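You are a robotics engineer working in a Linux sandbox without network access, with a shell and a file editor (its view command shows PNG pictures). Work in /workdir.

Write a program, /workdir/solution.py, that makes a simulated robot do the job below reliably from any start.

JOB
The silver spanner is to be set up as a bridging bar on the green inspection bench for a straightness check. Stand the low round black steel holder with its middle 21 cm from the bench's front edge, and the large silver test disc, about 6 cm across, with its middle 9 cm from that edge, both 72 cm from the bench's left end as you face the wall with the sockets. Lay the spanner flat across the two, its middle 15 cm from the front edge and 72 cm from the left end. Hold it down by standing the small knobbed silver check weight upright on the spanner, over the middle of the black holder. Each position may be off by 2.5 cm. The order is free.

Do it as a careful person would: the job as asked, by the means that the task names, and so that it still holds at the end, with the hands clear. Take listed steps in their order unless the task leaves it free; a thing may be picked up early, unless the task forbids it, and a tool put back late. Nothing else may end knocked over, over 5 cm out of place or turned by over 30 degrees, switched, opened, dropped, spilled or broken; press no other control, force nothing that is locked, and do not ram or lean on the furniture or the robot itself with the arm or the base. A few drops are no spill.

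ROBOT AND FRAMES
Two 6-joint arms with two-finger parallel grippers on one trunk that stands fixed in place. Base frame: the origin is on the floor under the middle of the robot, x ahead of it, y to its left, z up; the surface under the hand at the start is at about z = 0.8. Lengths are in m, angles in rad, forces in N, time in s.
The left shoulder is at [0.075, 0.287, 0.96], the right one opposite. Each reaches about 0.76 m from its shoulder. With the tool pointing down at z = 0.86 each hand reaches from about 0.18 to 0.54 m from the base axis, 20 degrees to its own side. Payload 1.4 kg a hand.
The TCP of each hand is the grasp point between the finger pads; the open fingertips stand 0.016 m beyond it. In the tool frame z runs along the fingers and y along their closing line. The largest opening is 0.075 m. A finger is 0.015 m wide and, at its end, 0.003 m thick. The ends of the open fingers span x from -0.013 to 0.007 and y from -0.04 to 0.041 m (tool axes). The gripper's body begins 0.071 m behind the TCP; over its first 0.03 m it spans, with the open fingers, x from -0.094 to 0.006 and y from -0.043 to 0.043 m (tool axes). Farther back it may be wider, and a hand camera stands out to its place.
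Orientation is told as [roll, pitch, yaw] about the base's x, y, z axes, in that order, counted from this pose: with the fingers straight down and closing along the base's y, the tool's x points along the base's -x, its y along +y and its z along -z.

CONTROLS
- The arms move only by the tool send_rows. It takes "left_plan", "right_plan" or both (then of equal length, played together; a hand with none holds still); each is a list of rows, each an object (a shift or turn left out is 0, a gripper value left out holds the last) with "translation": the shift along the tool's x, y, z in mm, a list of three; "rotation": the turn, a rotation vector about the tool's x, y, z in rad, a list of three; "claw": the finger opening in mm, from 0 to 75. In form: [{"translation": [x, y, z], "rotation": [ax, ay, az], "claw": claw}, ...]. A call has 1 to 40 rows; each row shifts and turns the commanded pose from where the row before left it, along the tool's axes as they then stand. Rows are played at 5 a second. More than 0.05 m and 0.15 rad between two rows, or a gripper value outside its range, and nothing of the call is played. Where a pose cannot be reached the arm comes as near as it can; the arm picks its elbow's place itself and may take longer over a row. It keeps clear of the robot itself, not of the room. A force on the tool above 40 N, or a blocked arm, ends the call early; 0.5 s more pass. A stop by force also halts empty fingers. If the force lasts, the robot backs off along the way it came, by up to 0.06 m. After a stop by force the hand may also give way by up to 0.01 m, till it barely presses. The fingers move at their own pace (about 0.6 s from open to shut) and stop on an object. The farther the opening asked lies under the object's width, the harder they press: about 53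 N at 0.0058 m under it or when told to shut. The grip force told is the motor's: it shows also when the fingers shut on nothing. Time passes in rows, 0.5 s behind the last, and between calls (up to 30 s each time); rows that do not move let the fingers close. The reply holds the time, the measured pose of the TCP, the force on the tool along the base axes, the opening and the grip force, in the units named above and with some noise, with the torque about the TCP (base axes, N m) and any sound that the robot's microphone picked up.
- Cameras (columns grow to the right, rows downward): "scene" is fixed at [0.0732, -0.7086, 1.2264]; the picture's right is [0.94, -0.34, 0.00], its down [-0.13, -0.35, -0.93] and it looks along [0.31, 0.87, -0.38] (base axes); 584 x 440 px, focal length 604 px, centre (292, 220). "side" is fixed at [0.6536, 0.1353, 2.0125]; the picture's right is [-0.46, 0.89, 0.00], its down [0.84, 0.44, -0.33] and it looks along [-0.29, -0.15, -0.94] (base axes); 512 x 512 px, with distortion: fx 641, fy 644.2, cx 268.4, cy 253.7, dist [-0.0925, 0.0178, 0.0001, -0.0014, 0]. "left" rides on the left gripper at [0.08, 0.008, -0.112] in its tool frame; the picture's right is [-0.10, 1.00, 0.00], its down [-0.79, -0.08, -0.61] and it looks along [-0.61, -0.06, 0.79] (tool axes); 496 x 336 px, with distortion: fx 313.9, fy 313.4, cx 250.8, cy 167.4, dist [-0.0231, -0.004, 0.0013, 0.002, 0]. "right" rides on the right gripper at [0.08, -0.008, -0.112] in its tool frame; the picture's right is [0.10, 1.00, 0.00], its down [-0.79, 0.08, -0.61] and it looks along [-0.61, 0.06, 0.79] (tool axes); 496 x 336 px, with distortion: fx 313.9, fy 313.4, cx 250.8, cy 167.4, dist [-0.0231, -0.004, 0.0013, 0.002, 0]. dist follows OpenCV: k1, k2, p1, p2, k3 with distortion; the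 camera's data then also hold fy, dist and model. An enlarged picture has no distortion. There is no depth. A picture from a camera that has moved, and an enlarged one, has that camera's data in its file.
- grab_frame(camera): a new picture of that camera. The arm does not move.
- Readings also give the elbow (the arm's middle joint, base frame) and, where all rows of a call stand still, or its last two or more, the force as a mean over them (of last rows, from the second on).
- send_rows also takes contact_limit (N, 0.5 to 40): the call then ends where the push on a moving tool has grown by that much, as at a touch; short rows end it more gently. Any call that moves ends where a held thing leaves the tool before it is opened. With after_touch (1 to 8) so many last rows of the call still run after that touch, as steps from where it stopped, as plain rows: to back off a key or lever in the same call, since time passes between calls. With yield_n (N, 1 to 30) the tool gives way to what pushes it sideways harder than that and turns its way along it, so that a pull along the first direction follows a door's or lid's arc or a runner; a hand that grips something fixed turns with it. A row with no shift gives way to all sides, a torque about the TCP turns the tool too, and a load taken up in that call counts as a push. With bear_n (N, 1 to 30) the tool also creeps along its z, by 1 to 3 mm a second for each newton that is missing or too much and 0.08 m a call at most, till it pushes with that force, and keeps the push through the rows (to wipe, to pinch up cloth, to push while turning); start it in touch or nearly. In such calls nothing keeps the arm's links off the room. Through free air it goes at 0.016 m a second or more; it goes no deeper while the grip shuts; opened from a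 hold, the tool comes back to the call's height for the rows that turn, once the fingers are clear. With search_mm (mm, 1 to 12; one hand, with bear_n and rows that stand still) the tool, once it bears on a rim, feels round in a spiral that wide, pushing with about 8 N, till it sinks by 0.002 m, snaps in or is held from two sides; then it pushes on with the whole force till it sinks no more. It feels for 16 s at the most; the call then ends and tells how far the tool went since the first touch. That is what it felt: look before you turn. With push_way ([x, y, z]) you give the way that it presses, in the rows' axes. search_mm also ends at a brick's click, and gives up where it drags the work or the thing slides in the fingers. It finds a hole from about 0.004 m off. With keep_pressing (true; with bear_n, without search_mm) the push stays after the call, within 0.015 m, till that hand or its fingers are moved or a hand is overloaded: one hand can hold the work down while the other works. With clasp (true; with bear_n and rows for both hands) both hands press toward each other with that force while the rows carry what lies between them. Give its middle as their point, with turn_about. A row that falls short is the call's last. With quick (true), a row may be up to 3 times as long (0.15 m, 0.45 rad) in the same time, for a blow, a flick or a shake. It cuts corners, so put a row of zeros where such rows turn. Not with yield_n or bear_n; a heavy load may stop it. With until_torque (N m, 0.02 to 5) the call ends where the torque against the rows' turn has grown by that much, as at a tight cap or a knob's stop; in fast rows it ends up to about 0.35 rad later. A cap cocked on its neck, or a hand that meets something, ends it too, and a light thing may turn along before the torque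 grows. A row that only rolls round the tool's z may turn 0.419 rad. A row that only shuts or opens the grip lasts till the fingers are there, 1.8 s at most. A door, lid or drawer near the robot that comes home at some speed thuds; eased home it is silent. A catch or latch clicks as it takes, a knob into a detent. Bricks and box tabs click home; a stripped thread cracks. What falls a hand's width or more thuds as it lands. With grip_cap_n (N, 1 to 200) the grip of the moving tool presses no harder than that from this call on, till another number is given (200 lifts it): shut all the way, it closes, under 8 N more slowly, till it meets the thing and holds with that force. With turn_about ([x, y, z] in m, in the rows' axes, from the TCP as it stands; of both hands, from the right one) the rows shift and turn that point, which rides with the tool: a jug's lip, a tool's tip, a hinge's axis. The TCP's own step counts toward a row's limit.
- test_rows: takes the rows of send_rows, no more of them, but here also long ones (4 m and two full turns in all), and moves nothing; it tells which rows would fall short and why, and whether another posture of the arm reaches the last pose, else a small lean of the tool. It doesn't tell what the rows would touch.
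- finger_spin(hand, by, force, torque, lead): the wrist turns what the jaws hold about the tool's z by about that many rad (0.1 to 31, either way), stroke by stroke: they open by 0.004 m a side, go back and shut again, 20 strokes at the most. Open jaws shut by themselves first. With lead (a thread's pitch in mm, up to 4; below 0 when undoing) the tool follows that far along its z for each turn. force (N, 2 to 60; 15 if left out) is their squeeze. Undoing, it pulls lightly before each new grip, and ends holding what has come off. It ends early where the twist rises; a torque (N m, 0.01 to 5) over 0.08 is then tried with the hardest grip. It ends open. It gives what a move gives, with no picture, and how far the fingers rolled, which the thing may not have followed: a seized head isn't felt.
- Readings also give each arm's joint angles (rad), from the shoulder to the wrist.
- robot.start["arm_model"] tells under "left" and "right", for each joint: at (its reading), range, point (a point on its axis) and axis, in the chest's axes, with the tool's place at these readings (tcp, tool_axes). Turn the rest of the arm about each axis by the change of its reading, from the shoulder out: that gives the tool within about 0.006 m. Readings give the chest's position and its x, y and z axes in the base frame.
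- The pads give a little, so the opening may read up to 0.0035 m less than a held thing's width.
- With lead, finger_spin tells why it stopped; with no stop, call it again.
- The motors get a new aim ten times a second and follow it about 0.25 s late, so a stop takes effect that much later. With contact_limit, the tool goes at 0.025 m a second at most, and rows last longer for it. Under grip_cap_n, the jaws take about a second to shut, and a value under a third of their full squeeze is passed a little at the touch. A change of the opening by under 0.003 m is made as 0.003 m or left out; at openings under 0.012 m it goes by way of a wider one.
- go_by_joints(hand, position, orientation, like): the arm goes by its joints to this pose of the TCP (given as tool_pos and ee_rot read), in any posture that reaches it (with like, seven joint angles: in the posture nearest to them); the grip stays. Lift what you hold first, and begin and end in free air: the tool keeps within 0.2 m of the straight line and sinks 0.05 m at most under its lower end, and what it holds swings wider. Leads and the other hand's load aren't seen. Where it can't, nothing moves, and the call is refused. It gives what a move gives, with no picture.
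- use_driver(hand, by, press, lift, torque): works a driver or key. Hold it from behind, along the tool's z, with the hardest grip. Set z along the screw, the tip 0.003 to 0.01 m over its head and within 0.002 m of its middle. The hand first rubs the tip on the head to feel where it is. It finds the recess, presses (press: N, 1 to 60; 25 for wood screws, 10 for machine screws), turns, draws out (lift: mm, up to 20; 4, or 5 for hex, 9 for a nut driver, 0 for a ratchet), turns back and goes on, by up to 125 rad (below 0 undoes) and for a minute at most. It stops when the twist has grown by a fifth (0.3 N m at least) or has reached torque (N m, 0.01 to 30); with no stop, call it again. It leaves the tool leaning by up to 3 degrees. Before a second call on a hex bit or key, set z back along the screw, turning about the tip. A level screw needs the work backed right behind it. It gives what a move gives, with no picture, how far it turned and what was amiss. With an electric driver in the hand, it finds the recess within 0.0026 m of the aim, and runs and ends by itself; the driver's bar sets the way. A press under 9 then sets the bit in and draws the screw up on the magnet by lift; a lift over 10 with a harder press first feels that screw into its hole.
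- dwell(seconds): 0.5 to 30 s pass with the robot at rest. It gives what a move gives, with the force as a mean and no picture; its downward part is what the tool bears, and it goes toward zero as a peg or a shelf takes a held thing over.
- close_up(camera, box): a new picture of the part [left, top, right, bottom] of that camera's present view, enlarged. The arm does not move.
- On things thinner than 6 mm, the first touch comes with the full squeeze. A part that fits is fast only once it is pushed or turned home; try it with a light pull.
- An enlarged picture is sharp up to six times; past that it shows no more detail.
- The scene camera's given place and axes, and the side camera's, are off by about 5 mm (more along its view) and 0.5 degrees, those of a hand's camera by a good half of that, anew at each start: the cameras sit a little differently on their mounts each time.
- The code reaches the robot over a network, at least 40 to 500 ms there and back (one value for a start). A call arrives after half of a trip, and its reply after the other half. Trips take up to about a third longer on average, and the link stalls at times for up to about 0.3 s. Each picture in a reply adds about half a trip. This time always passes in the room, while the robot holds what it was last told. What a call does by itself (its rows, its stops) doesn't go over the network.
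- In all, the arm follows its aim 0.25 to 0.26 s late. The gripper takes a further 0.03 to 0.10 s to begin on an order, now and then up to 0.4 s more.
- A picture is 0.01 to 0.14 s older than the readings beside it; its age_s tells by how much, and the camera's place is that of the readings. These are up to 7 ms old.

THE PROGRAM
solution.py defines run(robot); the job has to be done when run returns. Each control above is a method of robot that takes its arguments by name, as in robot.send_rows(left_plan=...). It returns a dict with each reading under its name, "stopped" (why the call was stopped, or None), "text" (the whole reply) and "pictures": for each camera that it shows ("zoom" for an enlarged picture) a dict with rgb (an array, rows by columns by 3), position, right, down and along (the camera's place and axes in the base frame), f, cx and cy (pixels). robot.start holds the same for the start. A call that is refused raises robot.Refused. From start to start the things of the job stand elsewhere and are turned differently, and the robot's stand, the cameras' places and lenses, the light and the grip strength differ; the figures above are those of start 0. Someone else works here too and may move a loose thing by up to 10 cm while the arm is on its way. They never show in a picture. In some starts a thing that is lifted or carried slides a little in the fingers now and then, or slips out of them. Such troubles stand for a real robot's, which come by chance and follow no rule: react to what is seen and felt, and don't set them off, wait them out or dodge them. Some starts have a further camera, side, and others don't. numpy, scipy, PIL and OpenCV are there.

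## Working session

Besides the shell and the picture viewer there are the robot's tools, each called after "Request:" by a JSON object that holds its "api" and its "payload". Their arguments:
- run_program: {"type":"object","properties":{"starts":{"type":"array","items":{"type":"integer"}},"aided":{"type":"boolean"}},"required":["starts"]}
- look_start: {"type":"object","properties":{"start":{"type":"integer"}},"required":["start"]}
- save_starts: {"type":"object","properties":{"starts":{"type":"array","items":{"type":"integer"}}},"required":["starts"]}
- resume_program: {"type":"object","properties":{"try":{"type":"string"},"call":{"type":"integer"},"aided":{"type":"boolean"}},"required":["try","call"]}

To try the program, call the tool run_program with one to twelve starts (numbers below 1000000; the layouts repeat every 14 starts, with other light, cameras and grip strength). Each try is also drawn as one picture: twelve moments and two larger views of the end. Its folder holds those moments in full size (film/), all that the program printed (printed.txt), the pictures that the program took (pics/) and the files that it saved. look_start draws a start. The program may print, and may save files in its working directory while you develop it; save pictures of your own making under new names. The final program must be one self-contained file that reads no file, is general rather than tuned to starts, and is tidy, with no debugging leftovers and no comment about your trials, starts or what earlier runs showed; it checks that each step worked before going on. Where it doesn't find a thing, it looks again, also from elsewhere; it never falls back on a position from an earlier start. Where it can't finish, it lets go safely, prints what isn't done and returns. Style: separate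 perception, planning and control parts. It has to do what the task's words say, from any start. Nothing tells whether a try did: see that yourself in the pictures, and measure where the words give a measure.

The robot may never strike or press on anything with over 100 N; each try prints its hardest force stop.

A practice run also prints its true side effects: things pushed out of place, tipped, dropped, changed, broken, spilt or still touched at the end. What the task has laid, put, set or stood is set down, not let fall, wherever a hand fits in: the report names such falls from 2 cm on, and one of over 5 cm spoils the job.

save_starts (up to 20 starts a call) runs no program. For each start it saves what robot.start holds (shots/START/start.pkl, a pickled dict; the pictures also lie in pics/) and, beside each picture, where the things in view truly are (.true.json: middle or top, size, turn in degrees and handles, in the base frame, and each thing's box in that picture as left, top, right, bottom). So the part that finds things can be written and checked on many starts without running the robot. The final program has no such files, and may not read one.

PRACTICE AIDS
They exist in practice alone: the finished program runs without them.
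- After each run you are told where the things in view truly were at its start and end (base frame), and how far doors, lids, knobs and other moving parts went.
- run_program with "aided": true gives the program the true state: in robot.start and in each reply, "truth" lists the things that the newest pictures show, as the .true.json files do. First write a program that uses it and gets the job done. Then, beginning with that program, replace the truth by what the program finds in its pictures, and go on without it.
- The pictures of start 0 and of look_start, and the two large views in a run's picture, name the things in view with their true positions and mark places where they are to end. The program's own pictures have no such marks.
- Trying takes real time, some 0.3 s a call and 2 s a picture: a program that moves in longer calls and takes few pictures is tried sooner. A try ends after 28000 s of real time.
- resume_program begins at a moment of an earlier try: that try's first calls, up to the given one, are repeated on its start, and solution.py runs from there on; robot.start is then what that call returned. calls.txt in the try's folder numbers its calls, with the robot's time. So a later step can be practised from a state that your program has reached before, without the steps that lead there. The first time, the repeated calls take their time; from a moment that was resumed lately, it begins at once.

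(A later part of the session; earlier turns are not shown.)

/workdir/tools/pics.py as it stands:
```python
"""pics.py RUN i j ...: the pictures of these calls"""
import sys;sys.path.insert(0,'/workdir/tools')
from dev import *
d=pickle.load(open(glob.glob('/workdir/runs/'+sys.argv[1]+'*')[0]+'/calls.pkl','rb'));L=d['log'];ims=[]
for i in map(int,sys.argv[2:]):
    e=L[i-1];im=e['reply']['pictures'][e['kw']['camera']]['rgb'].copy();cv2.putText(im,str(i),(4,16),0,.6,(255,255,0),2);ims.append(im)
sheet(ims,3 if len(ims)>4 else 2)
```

```bash
cd /workdir; python3 tools/trace.py 018_start22 188 228 -m; cat runs/018_start22/printed.txt | head -40; ls runs/018_start22 runs/018_start22/film
```

```text
188 299 l travel/travel 6 cmd [-99.5  27.4  15.7] got [-91.2  37.1  32.6] F [8 -11 2] w 74.9 
190 l inspect map h[2 0 0] r51,52/0.5 d[-1 1 0] r69,69,69/0.9 s[0 1 1] r65,73,73/1.0
191 307 l travel/travel 21 cmd [ 23.6 598.   23.6] got [-49.3 571.2  62.2] F [4 2 2] w 74.9 
192 311 r travel/travel 13 cmd [  46.3  282.9 -101.8] got [ 54.8 291.9 -98.2] F [-0 0 2] w 54.9 
194 r reach map w[-1 0 -0] r66,67,67/1.0
195 315 r reach/settle 5 cmd [  3.4  -2.4 -35.5] got [  2.3  -2.9 -37. ] F [0 1 2] w 54.9 
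196 316 r reach/settle 1 cmd [0.8 6.3 3.6] got [0.5 1.9 0.3] F [-6 -3 -1] w 54.9 
198 r reach map w[-0 0 -0] r55,55,57/1.0
199 320 r reach/settle 3 cmd [  1.   -0.9 -19.7] got [  2.4   0.8 -16.2] F [-0 -0 2] w 54.9 
200 322 r reach/settle 1 cmd [ 0.6 -2.8 -1.8] got [-0.8 -1.6 -2.6] F [-1 -1 2] w 54.9 
201 323 r reach/settle 3 cmd [ 0.6  2.4 -5.2] got [ 2.5  1.3 -4.2] F [-0 0 2] w 54.9 
202 325 r take/grip 1 cmd [0. 0. 0.] got [-0.1  0.2 -0.2] F [-1 -0 2] w 23.1 
204 r check_hold  W[-0 -0 -0] t0/0 z0 r51,68/0.6
205 329 r carry/settle 4 cmd [ 4.7  1.1 33.2] got [-2.7 -1.2 23.3] F [1 1 -4] w 23.1 
207 r check_hold  W[0 0 -0] t0/0 z23 r64,65/0.6
208 333 r _bad_carry/carry 6 cmd [ 44.8 -13.6  -5. ] got [ 46.6 -11.1   2.2] F [-4 -1 -1] w 13.8 
209 335 r _bad_carry/carry 6 cmd [45.5  6.1 -1.6] got [44.7  4.5 -0.1] F [-6 -2 0] w 13.8 
210 337 r _bad_carry/carry 5 cmd [38.5 30.5  1. ] got [40.7 29.   0.5] F [-4 -3 -1] w 13.8 
211 339 r _bad_carry/carry 5 cmd [36.5 41.6 10.3] got [34.  36.8  7.1] F [-6 -4 -1] w 13.8 
212 340 r let_go/lower 1 cmd [-0.9 -0.4 -4.5] got [ 0.3  0.5 -1.8] F [6 1 1] w 13.8 
213 341 r let_go/lower 1 cmd [-0.1 -0.  -3. ] got [ 0.3 -0.2 -2.4] F [1 -0 1] w 13.8 
214 342 r let_go/lower 1 cmd [-0.  -0.  -2.5] got [-0.1  0.2 -0.7] F [1 -1 1] w 13.8 
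215 343 r let_go/lower 1 cmd [-0.1 -0.  -2.5] got [ 0.1  0.2 -1.3] F [2 -0 1] w 13.8 
216 344 r let_go/lower 1 cmd [-0.1 -0.  -2.5] got [ 0.   0.  -0.2] F [2 -1 4] w 13.8 
217 346 r let_go/grip 1 cmd [0. 0. 0.] got [ 5.5  3.3 -0.6] F [0 -0 2] w 54.6 
218 347 r let_go 4 cmd [ 3.7  4.4 59.4] got [-0.3  3.5 43.3] F [0 -0 -2] w 54.6 
219 349 r travel/travel 6 cmd [-137.   -21.2    6.1] got [-131.6  -26.    28.1] F [3 2 0] w 74.6 
221 r inspect map h[-18 -28 0] r2,6,47/0.5 MISSING d[-0 1 0] r54,54,55/0.9 s[0 -0 1] r0,13,74/0.9 JUMP18 w[-2 3 24] r5,9,40/1.0 MISSING
222 354 r travel/travel 4 cmd [-24.7  54.4  -6.7] got [-27.5  51.1  -1.8] F [-4 -4 -1] w 74.6 
224 r inspect map
225 358 r travel/travel 5 cmd [101.  -50.1  -1.4] got [ 96.3 -50.3   0.7] F [-7 -2 -2] w 74.6 
227 r inspect map h[-18 -28 0] r3,12/0.5 MISSING w[-2 3 24] r2,15,21/1.0 MISSING
the holder is not where it was seen; looking again
the right arm did not finish a move: stopped in row 4 (right hand): the held thing left the tool; the commanded pose is now the measured one; looking again
the weight is not properly in the fingers; looking again
the left arm does not reach
the right arm does not reach
the left arm does not reach
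the holder was not found
Not in place: holder, spanner, weight
runs/018_start22:
calls.pkl
calls.txt
film
film.png
pics
printed.txt
solution.py

runs/018_start22/film:
00_0s.png
01_26s.png
02_56s.png
03_104s.png
04_130s.png
05_162s.png
06_215s.png
07_268s.png
08_333s.png
09_415s.png
10_540s.png
11_669s.png
```

```bash
cd /workdir; cat src/40_scene.py src/60_control.py
```

```text
# ----------------------------------------------------------------------------
# Perception: keeping track of the things
# ----------------------------------------------------------------------------

class Scene:
    """Where the bench and the things are believed to be. A thing in `missing` was not at its last pose."""

    def __init__(self, bench_map, corner, views):
        self.map, self.corner = bench_map, corner
        self.relief = Relief(corner)
        self.poses, self.missing = {}, set(SHAPES)
        for view in views:
            self.relief.carve(view)
        for shape in SHAPES:
            self.find(shape, views)
        self.relief.update()

    def others(self, shape):
        return [(other, pose) for other, pose in self.poses.items() if other is not shape and other not in self.missing]

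    def put(self, shape, pose):
        self.poses[shape] = pose
        self.missing.discard(shape)
        self.relief.exempt(pose.apply(shape.discs[:, :3]), shape.discs[:, 3])

    def top_under(self, spots, shapes):
        """The height of the bench, or of one of these things, under each spot."""
        tops = np.full(len(spots), BENCH_Z)
        for shape, pose in self.poses.items():
            if shape in shapes:
                local = pose.local(spots)
                faces = shape.top_at(local)
                tops = np.fmax(tops, pose.apply(np.column_stack([local[:, :2], faces]))[:, 2])
        return tops

    def resting(self, shape, pose):
        """The pose in which the thing, at that place, rests on the bench or on other things."""
        if shape is not SPANNER:
            middle = pose.apply([[0, 0, 0.3 * shape.height]])
            top = self.top_under(middle, (HOLDER, DISC, SPANNER) if shape is WEIGHT else ())[0]
            posture = on_its_side(shape) if toppled(shape, pose) else UPRIGHT
            return turned_pose([*middle[0, :2], top], pose.yaw) @ posture
        xs = np.linspace(shape.RING_X, shape.HEAD_X, 30)
        tops = self.top_under(pose.p + xs[:, None] * heading(pose.yaw), (HOLDER, DISC))
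        behind, ahead = xs[xs < 0, None], xs[xs > 0]
        slopes = (tops[xs > 0] - tops[xs < 0, None]) / (ahead - behind)
        middles = tops[xs > 0] - slopes * ahead
        pitch = -np.arctan(slopes.flat[middles.argmax()])
        return turned_pose([*pose.p[:2], middles.max()], pose.yaw, pitch)

    def _evidence(self, shape, view, held):
        """The view's evidence, without what things on top of the shape or before it hide.

        The rims of the other things look like the weight's, so they are kept from counting for it.
        """
        bodies, claimed = [] if held is None else [view.tool.apply(held.corners)], []
        own, eye = self.poses.get(shape), view.eye
        for other, pose in self.others(shape):
            if held and other is held.shape:
                continue
            if shape is WEIGHT:
                points, tangents = other.edges(pose.local(eye.p))
                claimed.append(view.edge_picture(pose.apply(points), tangents @ pose.R.T))
            rise = pose.p[2] - own.p[2] if own else -1
            if rise > 0.003 or (rise > -0.003 and level_distance(pose.p, eye.p) < level_distance(own.p, eye.p)):
                bodies.append(pose.apply(other.corners))
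        return Evidence(view, view.outline_mask(bodies, eye), claimed)

    def _fitted(self, shape, evidence, pose):
        for slack in (0.002, 0.001):
            pose = evidence.fit(shape, self.resting(shape, pose), level_moves(shape, pose), slack)
        return pose

    def _guesses(self, shape, evidence, near, within):
        """Poses round a point at which the view may show the thing: on the bench, or on the holder or the disc."""
        areas = [([*near[:2], BENCH_Z], within, 3)]
        for other, pose in self.others(shape) if shape in (SPANNER, WEIGHT) and shape in self.poses else ():
            if other in (HOLDER, DISC) and level_distance(pose.p, near) < within + 0.05:
                areas.append((pose.p + 0.02 * UP, other.radius, 1) if shape is WEIGHT else (pose.p + 0.012 * UP, 0.1, 2))
        postures = (UPRIGHT, on_its_side(shape)) if shape is WEIGHT else (UPRIGHT,)
        return [guess for (middle, radius, count), posture in itertools.product(areas, postures)
                for guess in evidence.candidates(shape, middle, radius, posture, count)]

    def _possible(self, shape, pose):
        """Whether the pose is on the bench and not inside another thing."""
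        on_bench = self.corner.local(pose.p)
        return on_bench[0] > 0 > on_bench[1] and all(
            gap_between(shape, pose, other, its) > -0.004 or abs(pose.p[2] - its.p[2]) > 0.003
            for other, its in self.others(shape))

    def _rating(self, shape, evidence, pose, slack=0.0008):
        rating, seen = evidence.rating(shape, pose, slack, on_bench=pose.p[2] < BENCH_Z + 0.003)
        return rating * self._possible(shape, pose), seen

    def find(self, shape, views, near=None):
        """Take the thing to be where these views agree best, if they agree well enough."""
        evidences = [self._evidence(shape, view, None) for view in views]
        best, best_rating = None, 0.75 * shape.sure
        for evidence in evidences:
            last = [self.poses[shape]] if shape in self.poses else []
            area = (evidence.eye.p, 0.5) if near is None else (near, 0.15)
            for guess in last + self._guesses(shape, evidence, *area):
                pose = self._fitted(shape, evidence, guess)
                if self._rating(shape, evidence, pose)[0] < 0.7 * shape.sure:
                    continue
                ratings, seen = np.array([self._rating(shape, each, pose, 0.0012) for each in evidences]).T
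                distances = np.array([np.linalg.norm(pose.p - each.eye.p) for each in evidences])
                weights = (seen > 0.6) * (seen * np.minimum(1, 0.3 / distances)) ** 2
                rating = weights @ ratings / (weights.sum() + 0.3)
                if rating > best_rating:
                    best, best_rating = pose, rating
        if best is not None:
            self.put(shape, best)
        return best is not None

    def follow(self, shape, view, focus, held):
        """Check a thing against a new view; a thing in focus is measured anew. Tells whether it was seen."""
        believed = self.poses[shape]
        if np.linalg.norm(believed.p - view.eye.p) > (0.42 if focus else 0.33):
            return False
        evidence = self._evidence(shape, view, held)
        rating_before, seen = self._rating(shape, evidence, believed)
        if seen < (0.25 if focus else 0.7):
            return False
        pose = self._fitted(shape, evidence, believed)
        rating = self._rating(shape, evidence, pose)[0]
        shifted = level_distance(pose.p, believed.p) > 0.005 and rating > rating_before + 0.25
        if rating < 0.7 * shape.sure or not (focus or shifted):
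            pose = believed
        options = [(rating + 0.12, pose)] if rating > 0.45 * shape.sure else []
        for guess in self._guesses(shape, evidence, believed.p, 0.13) if focus else ():
            pose = self._fitted(shape, evidence, guess)
            rating, seen = self._rating(shape, evidence, pose)
            if seen > 0.6 and rating > shape.sure:
                options.append((rating - 0.1 * (toppled(shape, pose) != toppled(shape, believed)), pose))
        if options:
            self.put(shape, max(options, key=lambda option: option[0])[1])
        else:
            self.missing.add(shape)
        return bool(options)

    def observe(self, view, focus=(), held=None):
        """Take in a new view, perhaps of a hand that holds something; tells which things were seen."""
        self.map.place(view, held and view.outline_mask([held.corners], view.camera.mount))
        if held is None:
            self.relief.carve(view)
        return [shape for shape in SHAPES if shape not in self.missing and not (held and shape is held.shape)
                and self.follow(shape, view, shape in focus, held)]


def gap_between(shape, pose, other, other_pose):
    """The level distance between two things' outlines."""
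    distances = level_distance(pose.apply(shape.discs[:, :3])[:, None], other_pose.apply(other.discs[:, :3]))
    return (distances - shape.discs[:, 3:] - other.discs[:, 3]).min()


class Held:
    """A thing in the fingers. Its pose on the tool follows where pictures show that a round thing has slid."""

    def __init__(self, shape, on_tool):
        self.shape, self.on_tool, self.shown = shape, on_tool, None

    @property
    def corners(self):
        return self.on_tool.apply(self.shape.corners)

    def update(self, view):
        if not self.shape.round:
            return
        evidence, tool, before = Evidence(view), view.tool, self.shown or self.on_tool
        moves = np.zeros((3, 6))
        moves[0, :3], moves[1, :3], moves[2, 3:] = tool.R[:, 0], tool.R[:, 2], tool.R[:, 1] / 0.03
        now = tool.inverse() @ evidence.fit(self.shape, tool @ before, moves, 0.002)
        old, new = (evidence.rating(self.shape, tool @ each, on_bench=False)[0] for each in (before, now))
        if self.shown is None:
            self.shown = now
        elif new > max(self.shape.sure, 2.5 * old):
            self.on_tool, self.shown = now @ before.inverse() @ self.on_tool, now


# ----------------------------------------------------------------------------
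# Control: one arm
# ----------------------------------------------------------------------------

class Trouble(Exception):
    """A step did not work out; the text says what happened."""


class Hand:
    """Moves one arm. Its soft joints trail their command, so the command leads by the friction's lag and a bias."""

    LAG = np.array([0.003, 0.011, 0.005, 0.004, 0.004, 0.004])

    def __init__(self, robot, name):
        self.robot, self.name = robot, name
        self.arm = ArmModel(robot.start, name)
        self.camera = HandCamera(robot.start, name)
        self._note(robot.start)
        self.told = reported_pose(robot.start, name)
        self.bias, self.ways, self.turned_at = np.zeros(6), np.zeros(6), self.joints

    def _note(self, reply):
        self.reply = reply
        joints = reported_joints(reply, self.name)
        tool, _, jacobian = self.arm.chain(joints)
        miss = tool.twist_to(reported_pose(reply, self.name))
        self.joints = joints + np.linalg.solve(jacobian.T @ jacobian + 1e-4 * np.eye(6), jacobian.T @ miss)

    @property
    def tool(self):
        return self.arm.true_pose(self.joints)

    @property
    def opening(self):
        return self.reply[self.name + "_width"]

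    def _send(self, poses, opening=None):
        """Play commanded poses as rows."""
        rows, told = [], self.told
        for pose in poses:
            twist = told.twist_to(pose)
            count = int(max(np.linalg.norm(twist[:3]) / 0.048, np.linalg.norm(twist[3:]) / 0.145)) + 1
            for part in [told.toward(pose, share) for share in np.arange(1, count + 1) / count]:
                step, told = told.inverse() @ part, part
                row = {"translation": (1000 * step.p).tolist(), "rotation": rotation_vector(step.R).tolist()}
                rows.append((row if opening is None else dict(row, claw=1000 * opening), part))
        for first in range(0, len(rows), 40):
            batch = rows[first:first + 40]
            try:
                self._note(self.robot.send_rows(**{self.name + "_plan": [row for row, _ in batch]}))
            except self.robot.Refused as refusal:
                raise Trouble(f"the {self.name} arm refused a move: {refusal}") from refusal
            self.told = batch[-1][1]
            if self.reply["stopped"] or "out of reach" in self.reply["text"]:
                self.told, self.ways = reported_pose(self.reply, self.name), np.zeros(6)
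                raise Trouble(f"the {self.name} arm did not finish a move: {self.reply['stopped'] or 'out of reach'}")

    def _drive(self, path, touching=False, opening=None):
        """Go through these joint angles, one to a row, and stop gently. In free air the miss corrects the bias."""
        poses, last_step = [], path[-1] - ([self.joints] + path)[-2]
        if np.abs(last_step).max() > 0.04:
            path = path[:-1] + [path[-1] - rest * last_step for rest in (0.4, 0.12, 0)]
        for joints in path:
            moving = np.abs(joints - self.turned_at) > 0.0025
            self.ways = np.where(moving, np.sign(joints - self.turned_at), self.ways)
            self.turned_at = np.where(moving, joints, self.turned_at)
            command = np.clip(joints + self.bias + self.LAG * self.ways, *(self.arm.limits + [[0.003], [-0.003]]))
            poses.append(self.arm.read_pose(command))
        self._send(poses, opening)
        if not touching:
            self.bias = np.clip(command - self.joints - self.LAG * self.ways, -0.08, 0.08)
            self.turned_at = self.joints

    def travel(self, route, opening):
        """Go by the joints through the route's joint angles."""
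        legs = zip([self.joints] + route, route)
        self._drive([each for a, b in legs for each in joint_steps(self.arm, a, b, 0.04)], opening=opening)

    def follow(self, poses, touching=False):
        """Go through these tool poses, one to a row."""
        path = [self.joints]
        for pose in poses:
            path.append(self.arm.solve(pose, path[-1], margin=0.005, slack=0.004))
            if path[-1] is None:
                raise Trouble(f"the {self.name} arm does not reach")
        self._drive(path[1:], touching)

    def move(self, pose, step, touching=False):
        self.follow(between(self.tool, pose, step), touching)

    def settle(self, pose, step, tolerance=0.002, tries=4):
        """Go to the pose, and correct the command until the tool rests there."""
        for _ in range(tries):
            self.move(pose, step)
            miss = self.tool.twist_to(pose)
            if np.linalg.norm(miss[:3]) < tolerance and np.linalg.norm(miss[3:]) < 10 * tolerance:
                return

    def lower(self, pose, deepest):
        """Sink to the pose, and on in short steps, until something bears the tool; tells whether it does."""
        self.move(pose.shifted(-0.002 * UP), 0.003, touching=True)
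        for depth in np.arange(0.005, deepest, 0.0025):
            self.follow([pose.shifted(-depth * UP)], touching=True)
            if self.tool.p[2] > pose.p[2] - depth + 0.0045:
                return True
        return False

    def grip(self, opening):
        self._send([self.told], opening)

    def view(self):
        """A picture taken once the arm has come to rest."""
        self._note(self.robot.dwell(seconds=0.6))
        picture = self.robot.grab_frame(camera=self.name)["pictures"][self.name]
        return View(picture, self.name, self.camera, self.arm, self.reply)
```

```bash
cd /workdir; python3 tools/pics.py 018_start22 207 221 224 227; cat src/50_planning.py
```

```text
# ----------------------------------------------------------------------------
# Planning: what goes where, and in which order
# ----------------------------------------------------------------------------

FROM_LEFT_END = 0.72
FROM_FRONT_EDGE = {HOLDER: 0.21, DISC: 0.09, SPANNER: 0.15, WEIGHT: 0.21}
# The weight stands on the flat root of the spanner's open head, this far from the spanner's middle.
# That is a little more than asked, so the holder and the other two share the difference.
SEAT = 0.066
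SUPPORTS = {HOLDER: (), DISC: (), SPANNER: (HOLDER, DISC), WEIGHT: (HOLDER, DISC, SPANNER)}


def asked_place(scene, shape):
    return scene.corner.apply([FROM_FRONT_EDGE[shape], -FROM_LEFT_END, 0])


def goal_of(scene, shape):
    """Where the thing is to be set, given where the things under it are."""
    if shape in (HOLDER, DISC):
        share = (SEAT - FROM_FRONT_EDGE[HOLDER] + FROM_FRONT_EDGE[SPANNER]) / 2
        return Pose(asked_place(scene, shape) + scene.corner.R[:, 0] * (share if shape is HOLDER else -share))
    holder = scene.poses[HOLDER].p
    if shape is SPANNER:
        span = holder - scene.poses[DISC].p
        yaw = np.arctan2(span[1], span[0])
        return scene.resting(SPANNER, turned_pose(holder - SEAT * heading(yaw), yaw))
    spanner = scene.poses[SPANNER]
    along = np.clip(spanner.local(holder)[0], SEAT - 0.002, SEAT + 0.002)
    return scene.resting(WEIGHT, Pose(spanner.apply([along, 0, 0])))


def in_place(scene, shape):
    """Whether the thing is as the job asks, with room to spare."""
    if shape in scene.missing or not all(in_place(scene, other) for other in SUPPORTS[shape]):
        return False
    pose = scene.poses[shape]
    miss = level_distance(pose.p, asked_place(scene, shape))
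    if shape is SPANNER:
        return (miss < 0.017 and level_distance(pose.apply([SEAT, 0, 0]), scene.poses[HOLDER].p) < 0.009
                and level_distance(pose.apply([shape.RING_X, 0, 0]), scene.poses[DISC].p) < DISC.radius - 0.005)
    if shape is WEIGHT:
        return (miss < 0.017 and not toppled(shape, pose) and level_distance(pose.p, scene.poses[HOLDER].p) < 0.013
                and level_distance(pose.p, scene.poses[SPANNER].apply([SEAT, 0, 0])) < 0.008)
    bridged = SPANNER in scene.poses and scene.poses[SPANNER].p[2] > BENCH_Z + 0.01
    return miss < (0.017 if bridged else 0.01)


def uppermost(scene, shape):
    """The thing itself, or else what lies on top of it."""
    pose = scene.poses[shape]
    above = [other for other, its in scene.others(shape) if shape in SUPPORTS[other] and not toppled(other, its)
             and its.p[2] > pose.p[2] + 0.003 and gap_between(shape, pose, other, its) < 0]
    return uppermost(scene, above[-1]) if above else shape


def next_move(scene):
    """The thing to move next, and whether it goes to its goal rather than aside; None if all is in place."""
    if toppled(WEIGHT, scene.poses[WEIGHT]):
        return WEIGHT, False
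    for shape in SHAPES:
        if in_place(scene, shape):
            continue
        goal = goal_of(scene, shape)
        in_the_way = [other for other, its in scene.others(shape)
                      if not in_place(scene, other) and gap_between(shape, goal, other, its) < 0.02]
        first = uppermost(scene, (in_the_way or [shape])[-1])
        return first, first is shape
    return None


def free_poses(scene, shape, yaw, near):
    """Poses on the bare bench, away from the things and from their goals, the nearest first."""
    taken = scene.others(shape) + [(other, Pose(asked_place(scene, other), scene.corner.R))
                                   for other in SHAPES if other is not shape]
    poses = []
    for x, y in itertools.product(np.arange(0.08, 0.31, 0.03), np.arange(-0.27, 0.28, 0.03)):
        pose = turned_pose(scene.corner.apply([x, y - FROM_LEFT_END, 0]), yaw)
        spots = pose.apply(shape.discs[:, :3])
        if (min(gap_between(shape, pose, other, its) for other, its in taken) > 0.045
                and (scene.relief.distance(spots) - shape.discs[:, 3]).min() > 0.03
                and scene.corner.local(spots)[:, 0].min() > 0.05):
            poses.append(pose)
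    return sorted(poses, key=lambda pose: level_distance(pose.p, near))


# ----------------------------------------------------------------------------
# Planning: grasps and paths
# ----------------------------------------------------------------------------

@dataclass
class Grip:
    """How a thing is handled: the opening on it and round it, the fingertips' height over its foot,
    the best lean of the tool, and how near its place it must come down."""
    width: float
    opening: float
    tip_height: float
    best_lean: float
    accuracy: float


GRIPS = {HOLDER: Grip(0.048, 0.075, 0.003, 0.45, 0.006), DISC: Grip(0.062, 0.075, 0.0025, 0.45, 0.006),
         SPANNER: Grip(0.0125, 0.045, -0.002, 0.15, 0.004), WEIGHT: Grip(0.023, 0.055, 0.006, 0.3, 0.0035)}
LEANS, RAISING_LEANS = np.radians(np.arange(0, 51, 5)), np.radians([-35, -30, -25, -20])
RAISING_X = 0.45
CARRY_HEIGHT, VIEW_HEIGHT = 0.025, 0.12
TRUNK_FRONT, TRUNK_TOP = 0.15, 0.92


def hold_of(shape, yaw, lean):
    """The tool's pose when it holds a thing that rests on the origin."""
    axes = tool_axes(yaw, lean)
    place = -axes @ [0.006 * lean / (np.pi / 4), 0, 0.016]
    place[2] = GRIPS[shape].tip_height - min((axes @ [x, 0, 0.016])[2] for x in (-0.006, 0.006))
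    return Pose(place, axes)


def backed_off(tool, distance):
    """The tool drawn back that far, half way between straight up and along its fingers."""
    way = UP - tool.R[:, 2]
    return tool.shifted(distance * way / np.linalg.norm(way))


def gripper_skin(opening):
    """Points on the fingers, the gripper's body, the wrist and the camera, in the tool frame."""
    points = []
    for side, depth in itertools.product((-1, 1), np.arange(0, 0.088, 0.0125)):
        for x in np.linspace(0.006, -0.006 - depth, 2 + int(depth / 0.025)):
            points.append([x, side * (opening / 2 + 0.003 + 0.22 * depth), 0.016 - depth])
    points += itertools.product((-0.094, -0.04, 0.015), np.linspace(-0.07, 0.07, 7), (-0.075, -0.1))
    points += itertools.product((0.067, 0.095), (-0.022, 0.022), (-0.097, -0.127))
    points += [[-0.03 + 0.035 * np.cos(a), 0.035 * np.sin(a), z] for a in np.arange(6) * 1.047 for z in (-0.14, -0.2)]
    return np.array(points)


def clearances(scene, points, taken=None):
    """Each point's distance from the clutter, from the robot's trunk and from the things but the taken one."""
    distances = np.minimum(scene.relief.distance(points), np.hypot(np.maximum(points[..., 0] - TRUNK_FRONT, 0),
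                                                                   np.maximum(points[..., 2] - TRUNK_TOP, 0)))
    for shape, pose in scene.others(taken):
        local = pose.local(points)
        beside = (level_distance(local[..., None, :], shape.discs[:, :3]) - shape.discs[:, 3]).min(-1)
        beyond = np.maximum(local[..., 2] - shape.height, -local[..., 2])
        distances = np.minimum(distances, np.hypot(np.maximum(beside, 0), np.maximum(beyond, 0)))
    return distances


def crowding(scene, shape, tool, opening):
    """A cost for how near the open gripper comes to anything else while it reaches for the thing."""
    skin = gripper_skin(opening)
    points = np.array([backed_off(tool, distance).apply(skin) for distance in (0, 0.02, 0.05)])
    room, wanted = clearances(scene, points, shape), np.where(skin[:, 2] > -0.02, 0.012, 0.022)
    return np.sum((np.maximum(wanted - room, 0) / 0.005) ** 2 + 50 * (room < 0.002))


def strain(arm, tool):
    """A cost for how little reserve the arm has at this grasp and above it; infinite if it does not reach."""
    joints = arm.solve(tool, arm.facing(tool.p), margin=0.015)
    for pose in (backed_off(tool, 0.06), tool.shifted(CARRY_HEIGHT * UP)):
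        if joints is None or arm.solve(pose, joints, margin=0.015) is None:
            return np.inf
    beyond = tool.shifted(0.04 * UP + 0.008 * heading(arm.azimuth(tool.p)))
    return 10.0 * sum(arm.solve(pose, joints, margin) is None
                      for pose in (tool, beyond) for margin in (0.04, 0.07))


@dataclass(eq=False)
class Plan:
    """A hand takes the thing at start and sets it down at end; hold is the tool's pose in the thing's frame."""
    shape: object
    hand: str
    hold: Pose
    opening: float
    start: Pose
    end: Pose
    to_goal: bool = False


def best_stance(scene, arm, shape, pose, hold, opening):
    """(cost, pose) for the best way to stand at the thing. One that turns freely counts as turned to suit.

    Where the tool would lean too far, the thing stands on the rim of its foot, from where it rights itself.
    """
    azimuth, stances = arm.azimuth(pose.p), [pose]
    if turns_freely(shape, pose):
        lean = np.arccos(-hold.R[2, 2])
        pitch = lean - np.pi / 4 if lean > LEANS[-1] + 0.01 else 0.0
        stances = [turned_pose(pose.p + shape.radius * np.sin(pitch) * UP, azimuth + turn, pitch)
                   for turn in np.radians([0, 15, -15, 30, -30, 45, -45, 60, -60, 90, -90])]
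    options, best = [], (np.inf, None)
    for stance in stances:
        tool = stance @ hold
        options.append((crowding(scene, shape, tool, opening) + 2 * wrapped(tool.yaw - 0.6 * azimuth) ** 2, stance))
    for cost, stance in sorted(options, key=lambda option: option[0]):
        if cost < best[0]:
            best = min(best, (cost + strain(arm, stance @ hold), stance), key=lambda option: option[0])
    return best


class Planner:
    """Plans the next move at no more than a given cost. Grasps like those of failed plans count as worse."""

    def __init__(self, scene, arms, failed, limit):
        self.scene, self.arms, self.failed, self.limit = scene, arms, failed, limit

    def grasps(self, shape, start, end):
        """(cost, hand, hold, opening) of the grasps that come into question, the cheapest first."""
        grip, options = GRIPS[shape], []
        raising = toppled(shape, start) and not toppled(shape, end)
        leans, best_lean = (RAISING_LEANS, RAISING_LEANS[0]) if raising else (LEANS, grip.best_lean)
        posture = on_its_side(shape) if toppled(shape, start) else UPRIGHT
        yaws = (0,) if turns_freely(shape, end) else (0, np.pi)
        openings = {grip.opening, min(grip.opening, grip.width + 0.016)}
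        for hand, yaw, lean, opening in itertools.product(HANDS, yaws, leans, openings):
            hold = posture.inverse() @ hold_of(shape, yaw, lean)
            failures = sum(plan.shape is shape and plan.hand == hand and np.allclose(plan.hold.R, hold.R, atol=0.1)
                           for plan in self.failed)
            cost = (4 * (lean - best_lean) ** 2 + 3 * level_distance(start.p, self.arms[hand].points[0])
                    + 4 * (opening < grip.opening) + failures * (failures - 1))
            options.append((cost, hand, hold, opening))
        return sorted(options, key=lambda option: option[0])

    def transfer(self, shape, start, end):
        """The best way to move the thing in one grasp, or None."""
        best, least = None, self.limit
        for cost, hand, hold, opening in self.grasps(shape, start, end):
            stances = []
            for pose in (start, end):
                if cost < least:
                    extra, stance = best_stance(self.scene, self.arms[hand], shape, pose, hold, opening)
                    cost += extra
                    stances.append(stance)
            if cost < least:
                best, least = Plan(shape, hand, hold, opening, *stances), cost
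        return best

    def first(self, shape, start, ends):
        return next(filter(None, (self.transfer(shape, start, end) for end in ends)), None)

    def aside(self, shape, yaw, near):
        start = self.scene.poses[shape]
        ends = [end for end in free_poses(self.scene, shape, yaw, near) if level_distance(end.p, start.p) > 0.02]
        return self.first(shape, start, ends[:10])

    def raising(self, shape):
        """A plan that stands a toppled thing on its foot, or else lays it so that this can be done next."""
        start = self.scene.poses[shape]
        spots = free_poses(self.scene, shape, 0, [RAISING_X, start.p[1], BENCH_Z])[:5]
        laid = (turned_pose(spot.p, arm.azimuth(spot.p) + turn) @ on_its_side(shape)
                for spot in spots for arm in self.arms.values() for turn in (-1.85, 1.85))
        return self.first(shape, start, itertools.chain(spots, (pose for pose in laid if self.first(shape, pose, spots))))

    def move(self, shape, to_goal):
        """A plan that brings the thing to its goal, or else part of the way, or aside; or None."""
        start = self.scene.poses[shape]
        if toppled(shape, start):
            return self.raising(shape)
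        if not to_goal:
            return self.aside(shape, start.yaw, start.p)
        goal = goal_of(self.scene, shape)
        plan = self.transfer(shape, start, goal)
        if plan:
            return replace(plan, to_goal=True)
        return self.aside(shape, start.yaw + wrapped(goal.yaw - start.yaw) / 2, (start.p + goal.p) / 2)

    def making_room(self, shape):
        """A plan that takes a close neighbour of the thing away, or None."""
        pose = self.scene.poses[shape]
        gaps = {other: gap_between(shape, pose, other, its) for other, its in self.scene.others(shape)}
        neighbours = (uppermost(self.scene, other) for other in sorted(gaps, key=gaps.get) if gaps[other] < 0.04)
        return next(filter(None, (self.move(other, False) for other in neighbours if other is not shape)), None)


def plan_next(scene, arms, move, failed):
    """A roomy plan for that move, or else a tight one, or else one that makes room for it; or None."""
    scene.relief.update()
    roomy, tight = (Planner(scene, arms, failed, limit) for limit in (30, 150))
    return roomy.move(*move) or tight.move(*move) or tight.making_room(move[0])


def landing(scene, plan):
    """Where to set the carried thing down after a last look; None if its place is no longer fit for it."""
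    shape, end, supports = plan.shape, plan.end, ()
    if plan.to_goal:
        supports = SUPPORTS[shape]
        goal = goal_of(scene, shape)
        end = Pose(goal.p, end.R) if shape.round else goal
    taken = any(gap_between(shape, end, other, its) < 0.005
                for other, its in scene.others(shape) if other not in supports)
    return None if taken or not all(in_place(scene, other) for other in supports) else end


def between(start, end, step):
    """Poses on the straight way from start to end, the last of them end."""
    twist = start.twist_to(end)
    count = int(np.ceil(max(np.linalg.norm(twist[:3]), 0.2 * np.linalg.norm(twist[3:]), 1e-6) / step))
    return [start.toward(end, share) for share in np.arange(1, count + 1) / count]


def bowed_route(start, end, bow):
    """Poses about 0.01 apart from start to end, on a way whose middle lies by bow beside the straight one."""
    turn, tip = wrapped(end.yaw - start.yaw), end.pitch - start.pitch
    length = max(np.linalg.norm(end.p - start.p) + 2 * np.linalg.norm(bow), 0.2 * np.hypot(turn, tip))
    return [turned_pose(start.p + share * (end.p - start.p) + np.sin(np.pi * share) * bow,
                        start.yaw + share * turn, start.pitch + share * tip)
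            for share in np.linspace(0, 1, 2 + int(length / 0.01))]


def carry_route(scene, arm, plan, start, end):
    """The carried thing's poses from above start to above end: over the bench, and round things rather than over."""
    shape, best, least = plan.shape, None, np.inf
    shifts = np.arange(-3, 4) * 0.04
    for bow in sorted(map(np.array, itertools.product(shifts, shifts, [0])), key=np.linalg.norm):
        route = bowed_route(start, end, bow)
        places = np.array([pose.p for pose in route])
        spots = np.array([pose.apply(shape.discs[:, :3]) for pose in route])
        spots[..., 2] = BENCH_Z
        tops = np.full(len(route), BENCH_Z)
        for other, its in scene.others(shape):
            gaps = (level_distance(spots[:, :, None], its.apply(other.discs[:, :3]))
                    - shape.discs[:, 3:] - other.discs[:, 3]).min((1, 2))
            tops = np.where(gaps < 0.015, np.maximum(tops, its.p[2] + other.height), tops)
        room = np.minimum(scene.relief.distance(spots), scene.corner.local(spots)[..., 0]) - shape.discs[:, 3]
        along = np.r_[0, np.cumsum(level_distance(places[1:], places[:-1]))]
        cost = along[-1] + np.sum(tops - BENCH_Z) + 2 * np.sum(np.maximum(0.025 - room.min(1), 0))
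        if cost < least:
            cost += sum(min(1.0, 0.005 * strain(arm, route[len(route) * k // 6] @ plan.hold)) for k in range(1, 6))
        if cost < least:
            rise = 0.01 if shape.round else 0.016
            heights = np.max(tops + rise - np.abs(along[:, None] - along), axis=1).clip(BENCH_Z + CARRY_HEIGHT)
            best, least = [Pose([*pose.p[:2], z + pose.p[2] - pose.apply(shape.corners)[:, 2].min()], pose.R)
                           for pose, z in zip(route, heights)], cost
    return best


def joint_steps(arm, start, end, step):
    """Joint angles from start to end, so many that the tool moves by about step from one to the next."""
    poses = [arm.read_pose(start + share * (end - start)) for share in np.linspace(0, 1, 7)]
    twists = np.array([a.twist_to(b) for a, b in zip(poses, poses[1:])])
    longest = max(np.linalg.norm(twists[:, :3], axis=1).max(), 0.3 * np.linalg.norm(twists[:, 3:], axis=1).max())
    count = max(1, int(np.ceil(6 * longest / step)))
    return [start + share * (end - start) for share in np.arange(1, count + 1) / count]


def travel_route(scene, arm, joints, target, opening):
    """Joint angles by which the empty hand gets to the target pose clear of everything, or None."""
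    def raised(pose, seed):
        for height, back in ((0.1, 0.04), (0.06, 0.03), (0.03, 0.03), (0.0, 0.04)):
            rise = np.clip(BENCH_Z + 0.17 - pose.p[2], 0, height)
            found = arm.solve(pose.shifted(rise * UP - back * heading(arm.azimuth(pose.p))), seed)
            if found is not None:
                return found
        return seed

    end = arm.solve(target, arm.facing(target.p), margin=0.01)
    if end is None:
        return None
    if scene is None:
        return [end]
    leave, arrive = raised(arm.true_pose(joints), joints), raised(target, end)
    middle = np.r_[(leave[0] + arrive[0]) / 2, arm.home[1:5], (leave[5] + arrive[5]) / 2]
    skin = gripper_skin(opening)
    best, most = None, -np.inf
    for route in ([end], [arrive, end], [leave, end], [leave, arrive, end], [leave, middle, arrive, end]):
        steps = [joints] + [each for a, b in zip([joints] + route, route) for each in joint_steps(arm, a, b, 0.015)]
        points = np.array([arm.true_pose(each).apply(skin) for each in steps])
        room = np.minimum(clearances(scene, points), points[..., 2] - BENCH_Z).min(1)
        if room.min() > min(0.03, 0.85 * room[0], 0.85 * room[-1]):
            return route
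        if room[1:-1].min(initial=1) > most:
            best, most = route, room[1:-1].min(initial=1)
    return best


def stations(*rows):
    return [Pose(row[:3], tool_axes(*np.radians(row[3:]))) for row in rows]


# Tool poses (x, y, z, yaw and lean in degrees) whose pictures overlap and cover all that the arms reach.
SURVEY = {
    "left": stations((0.28, 0.12, 0.98, 0, -5), (0.40, 0.10, 0.95, -20, 12), (0.43, 0.20, 1.02, 0, 22),
                     (0.33, 0.20, 0.92, -10, 20), (0.27, 0.28, 0.98, 0, -5), (0.38, 0.26, 0.96, 35, 0),
                     (0.42, 0.40, 1.00, 20, 10), (0.28, 0.44, 0.98, 15, -5), (0.30, 0.54, 0.98, 30, 0)),
    "right": stations((0.27, -0.45, 0.98, 0, -5), (0.42, -0.36, 1.00, 0, 10), (0.34, -0.25, 0.92, -10, 22),
                      (0.27, -0.26, 0.98, 15, -5), (0.40, -0.20, 0.96, 40, 0), (0.43, -0.18, 1.02, 0, 20),
                      (0.42, -0.03, 1.02, 25, 24), (0.33, 0.00, 0.96, 25, 5), (0.28, -0.10, 0.98, 0, -5))}
PARKED = dict(zip(HANDS, stations((0.27, 0.5, 0.98, 0, 0), (0.27, -0.45, 0.98, 0, -5))))


def survey_rounds():
    """Lists of (hand, tool pose); each round looks from slightly other places."""
    for twist in ([0, 0, 0, 0, 0, 0], [0, 0.03, 0.02, 0, 0, 0.25], [-0.02, -0.02, 0.03, 0, 0, -0.15]):
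        yield [(hand, pose.twisted(np.array(twist))) for hand in HANDS for pose in SURVEY[hand]]


def vantage_points(arms, spot, first_hand=None):
    """(hand, tool pose) for looking at a spot and all round it, the given or else the nearer hand first."""
    for hand in sorted(HANDS, key=lambda name: (name != first_hand, level_distance(spot, arms[name].points[0]))):
        arm = arms[hand]
        for ahead, aside in ((0, 0), (-0.03, 0.06), (0.07, 0), (-0.08, 0), (0, -0.09), (0, 0.12)):
            aim = spot + [ahead, aside, 0]
            yaw = max(0.6 * arm.azimuth(aim), -0.3)
            for lean in (0.0, 0.15, 0.3, 0.45, 0.55):
                x, y, _ = aim - VIEW_HEIGHT * np.tan(0.6 + lean) * heading(yaw)
                tool = Pose([max(x, 0.24), y, BENCH_Z + VIEW_HEIGHT], tool_axes(yaw, lean))
                if x < 0.52 and arm.solve(tool, arm.facing(tool.p), margin=0.06) is not None:
                    yield hand, tool
                    break
```

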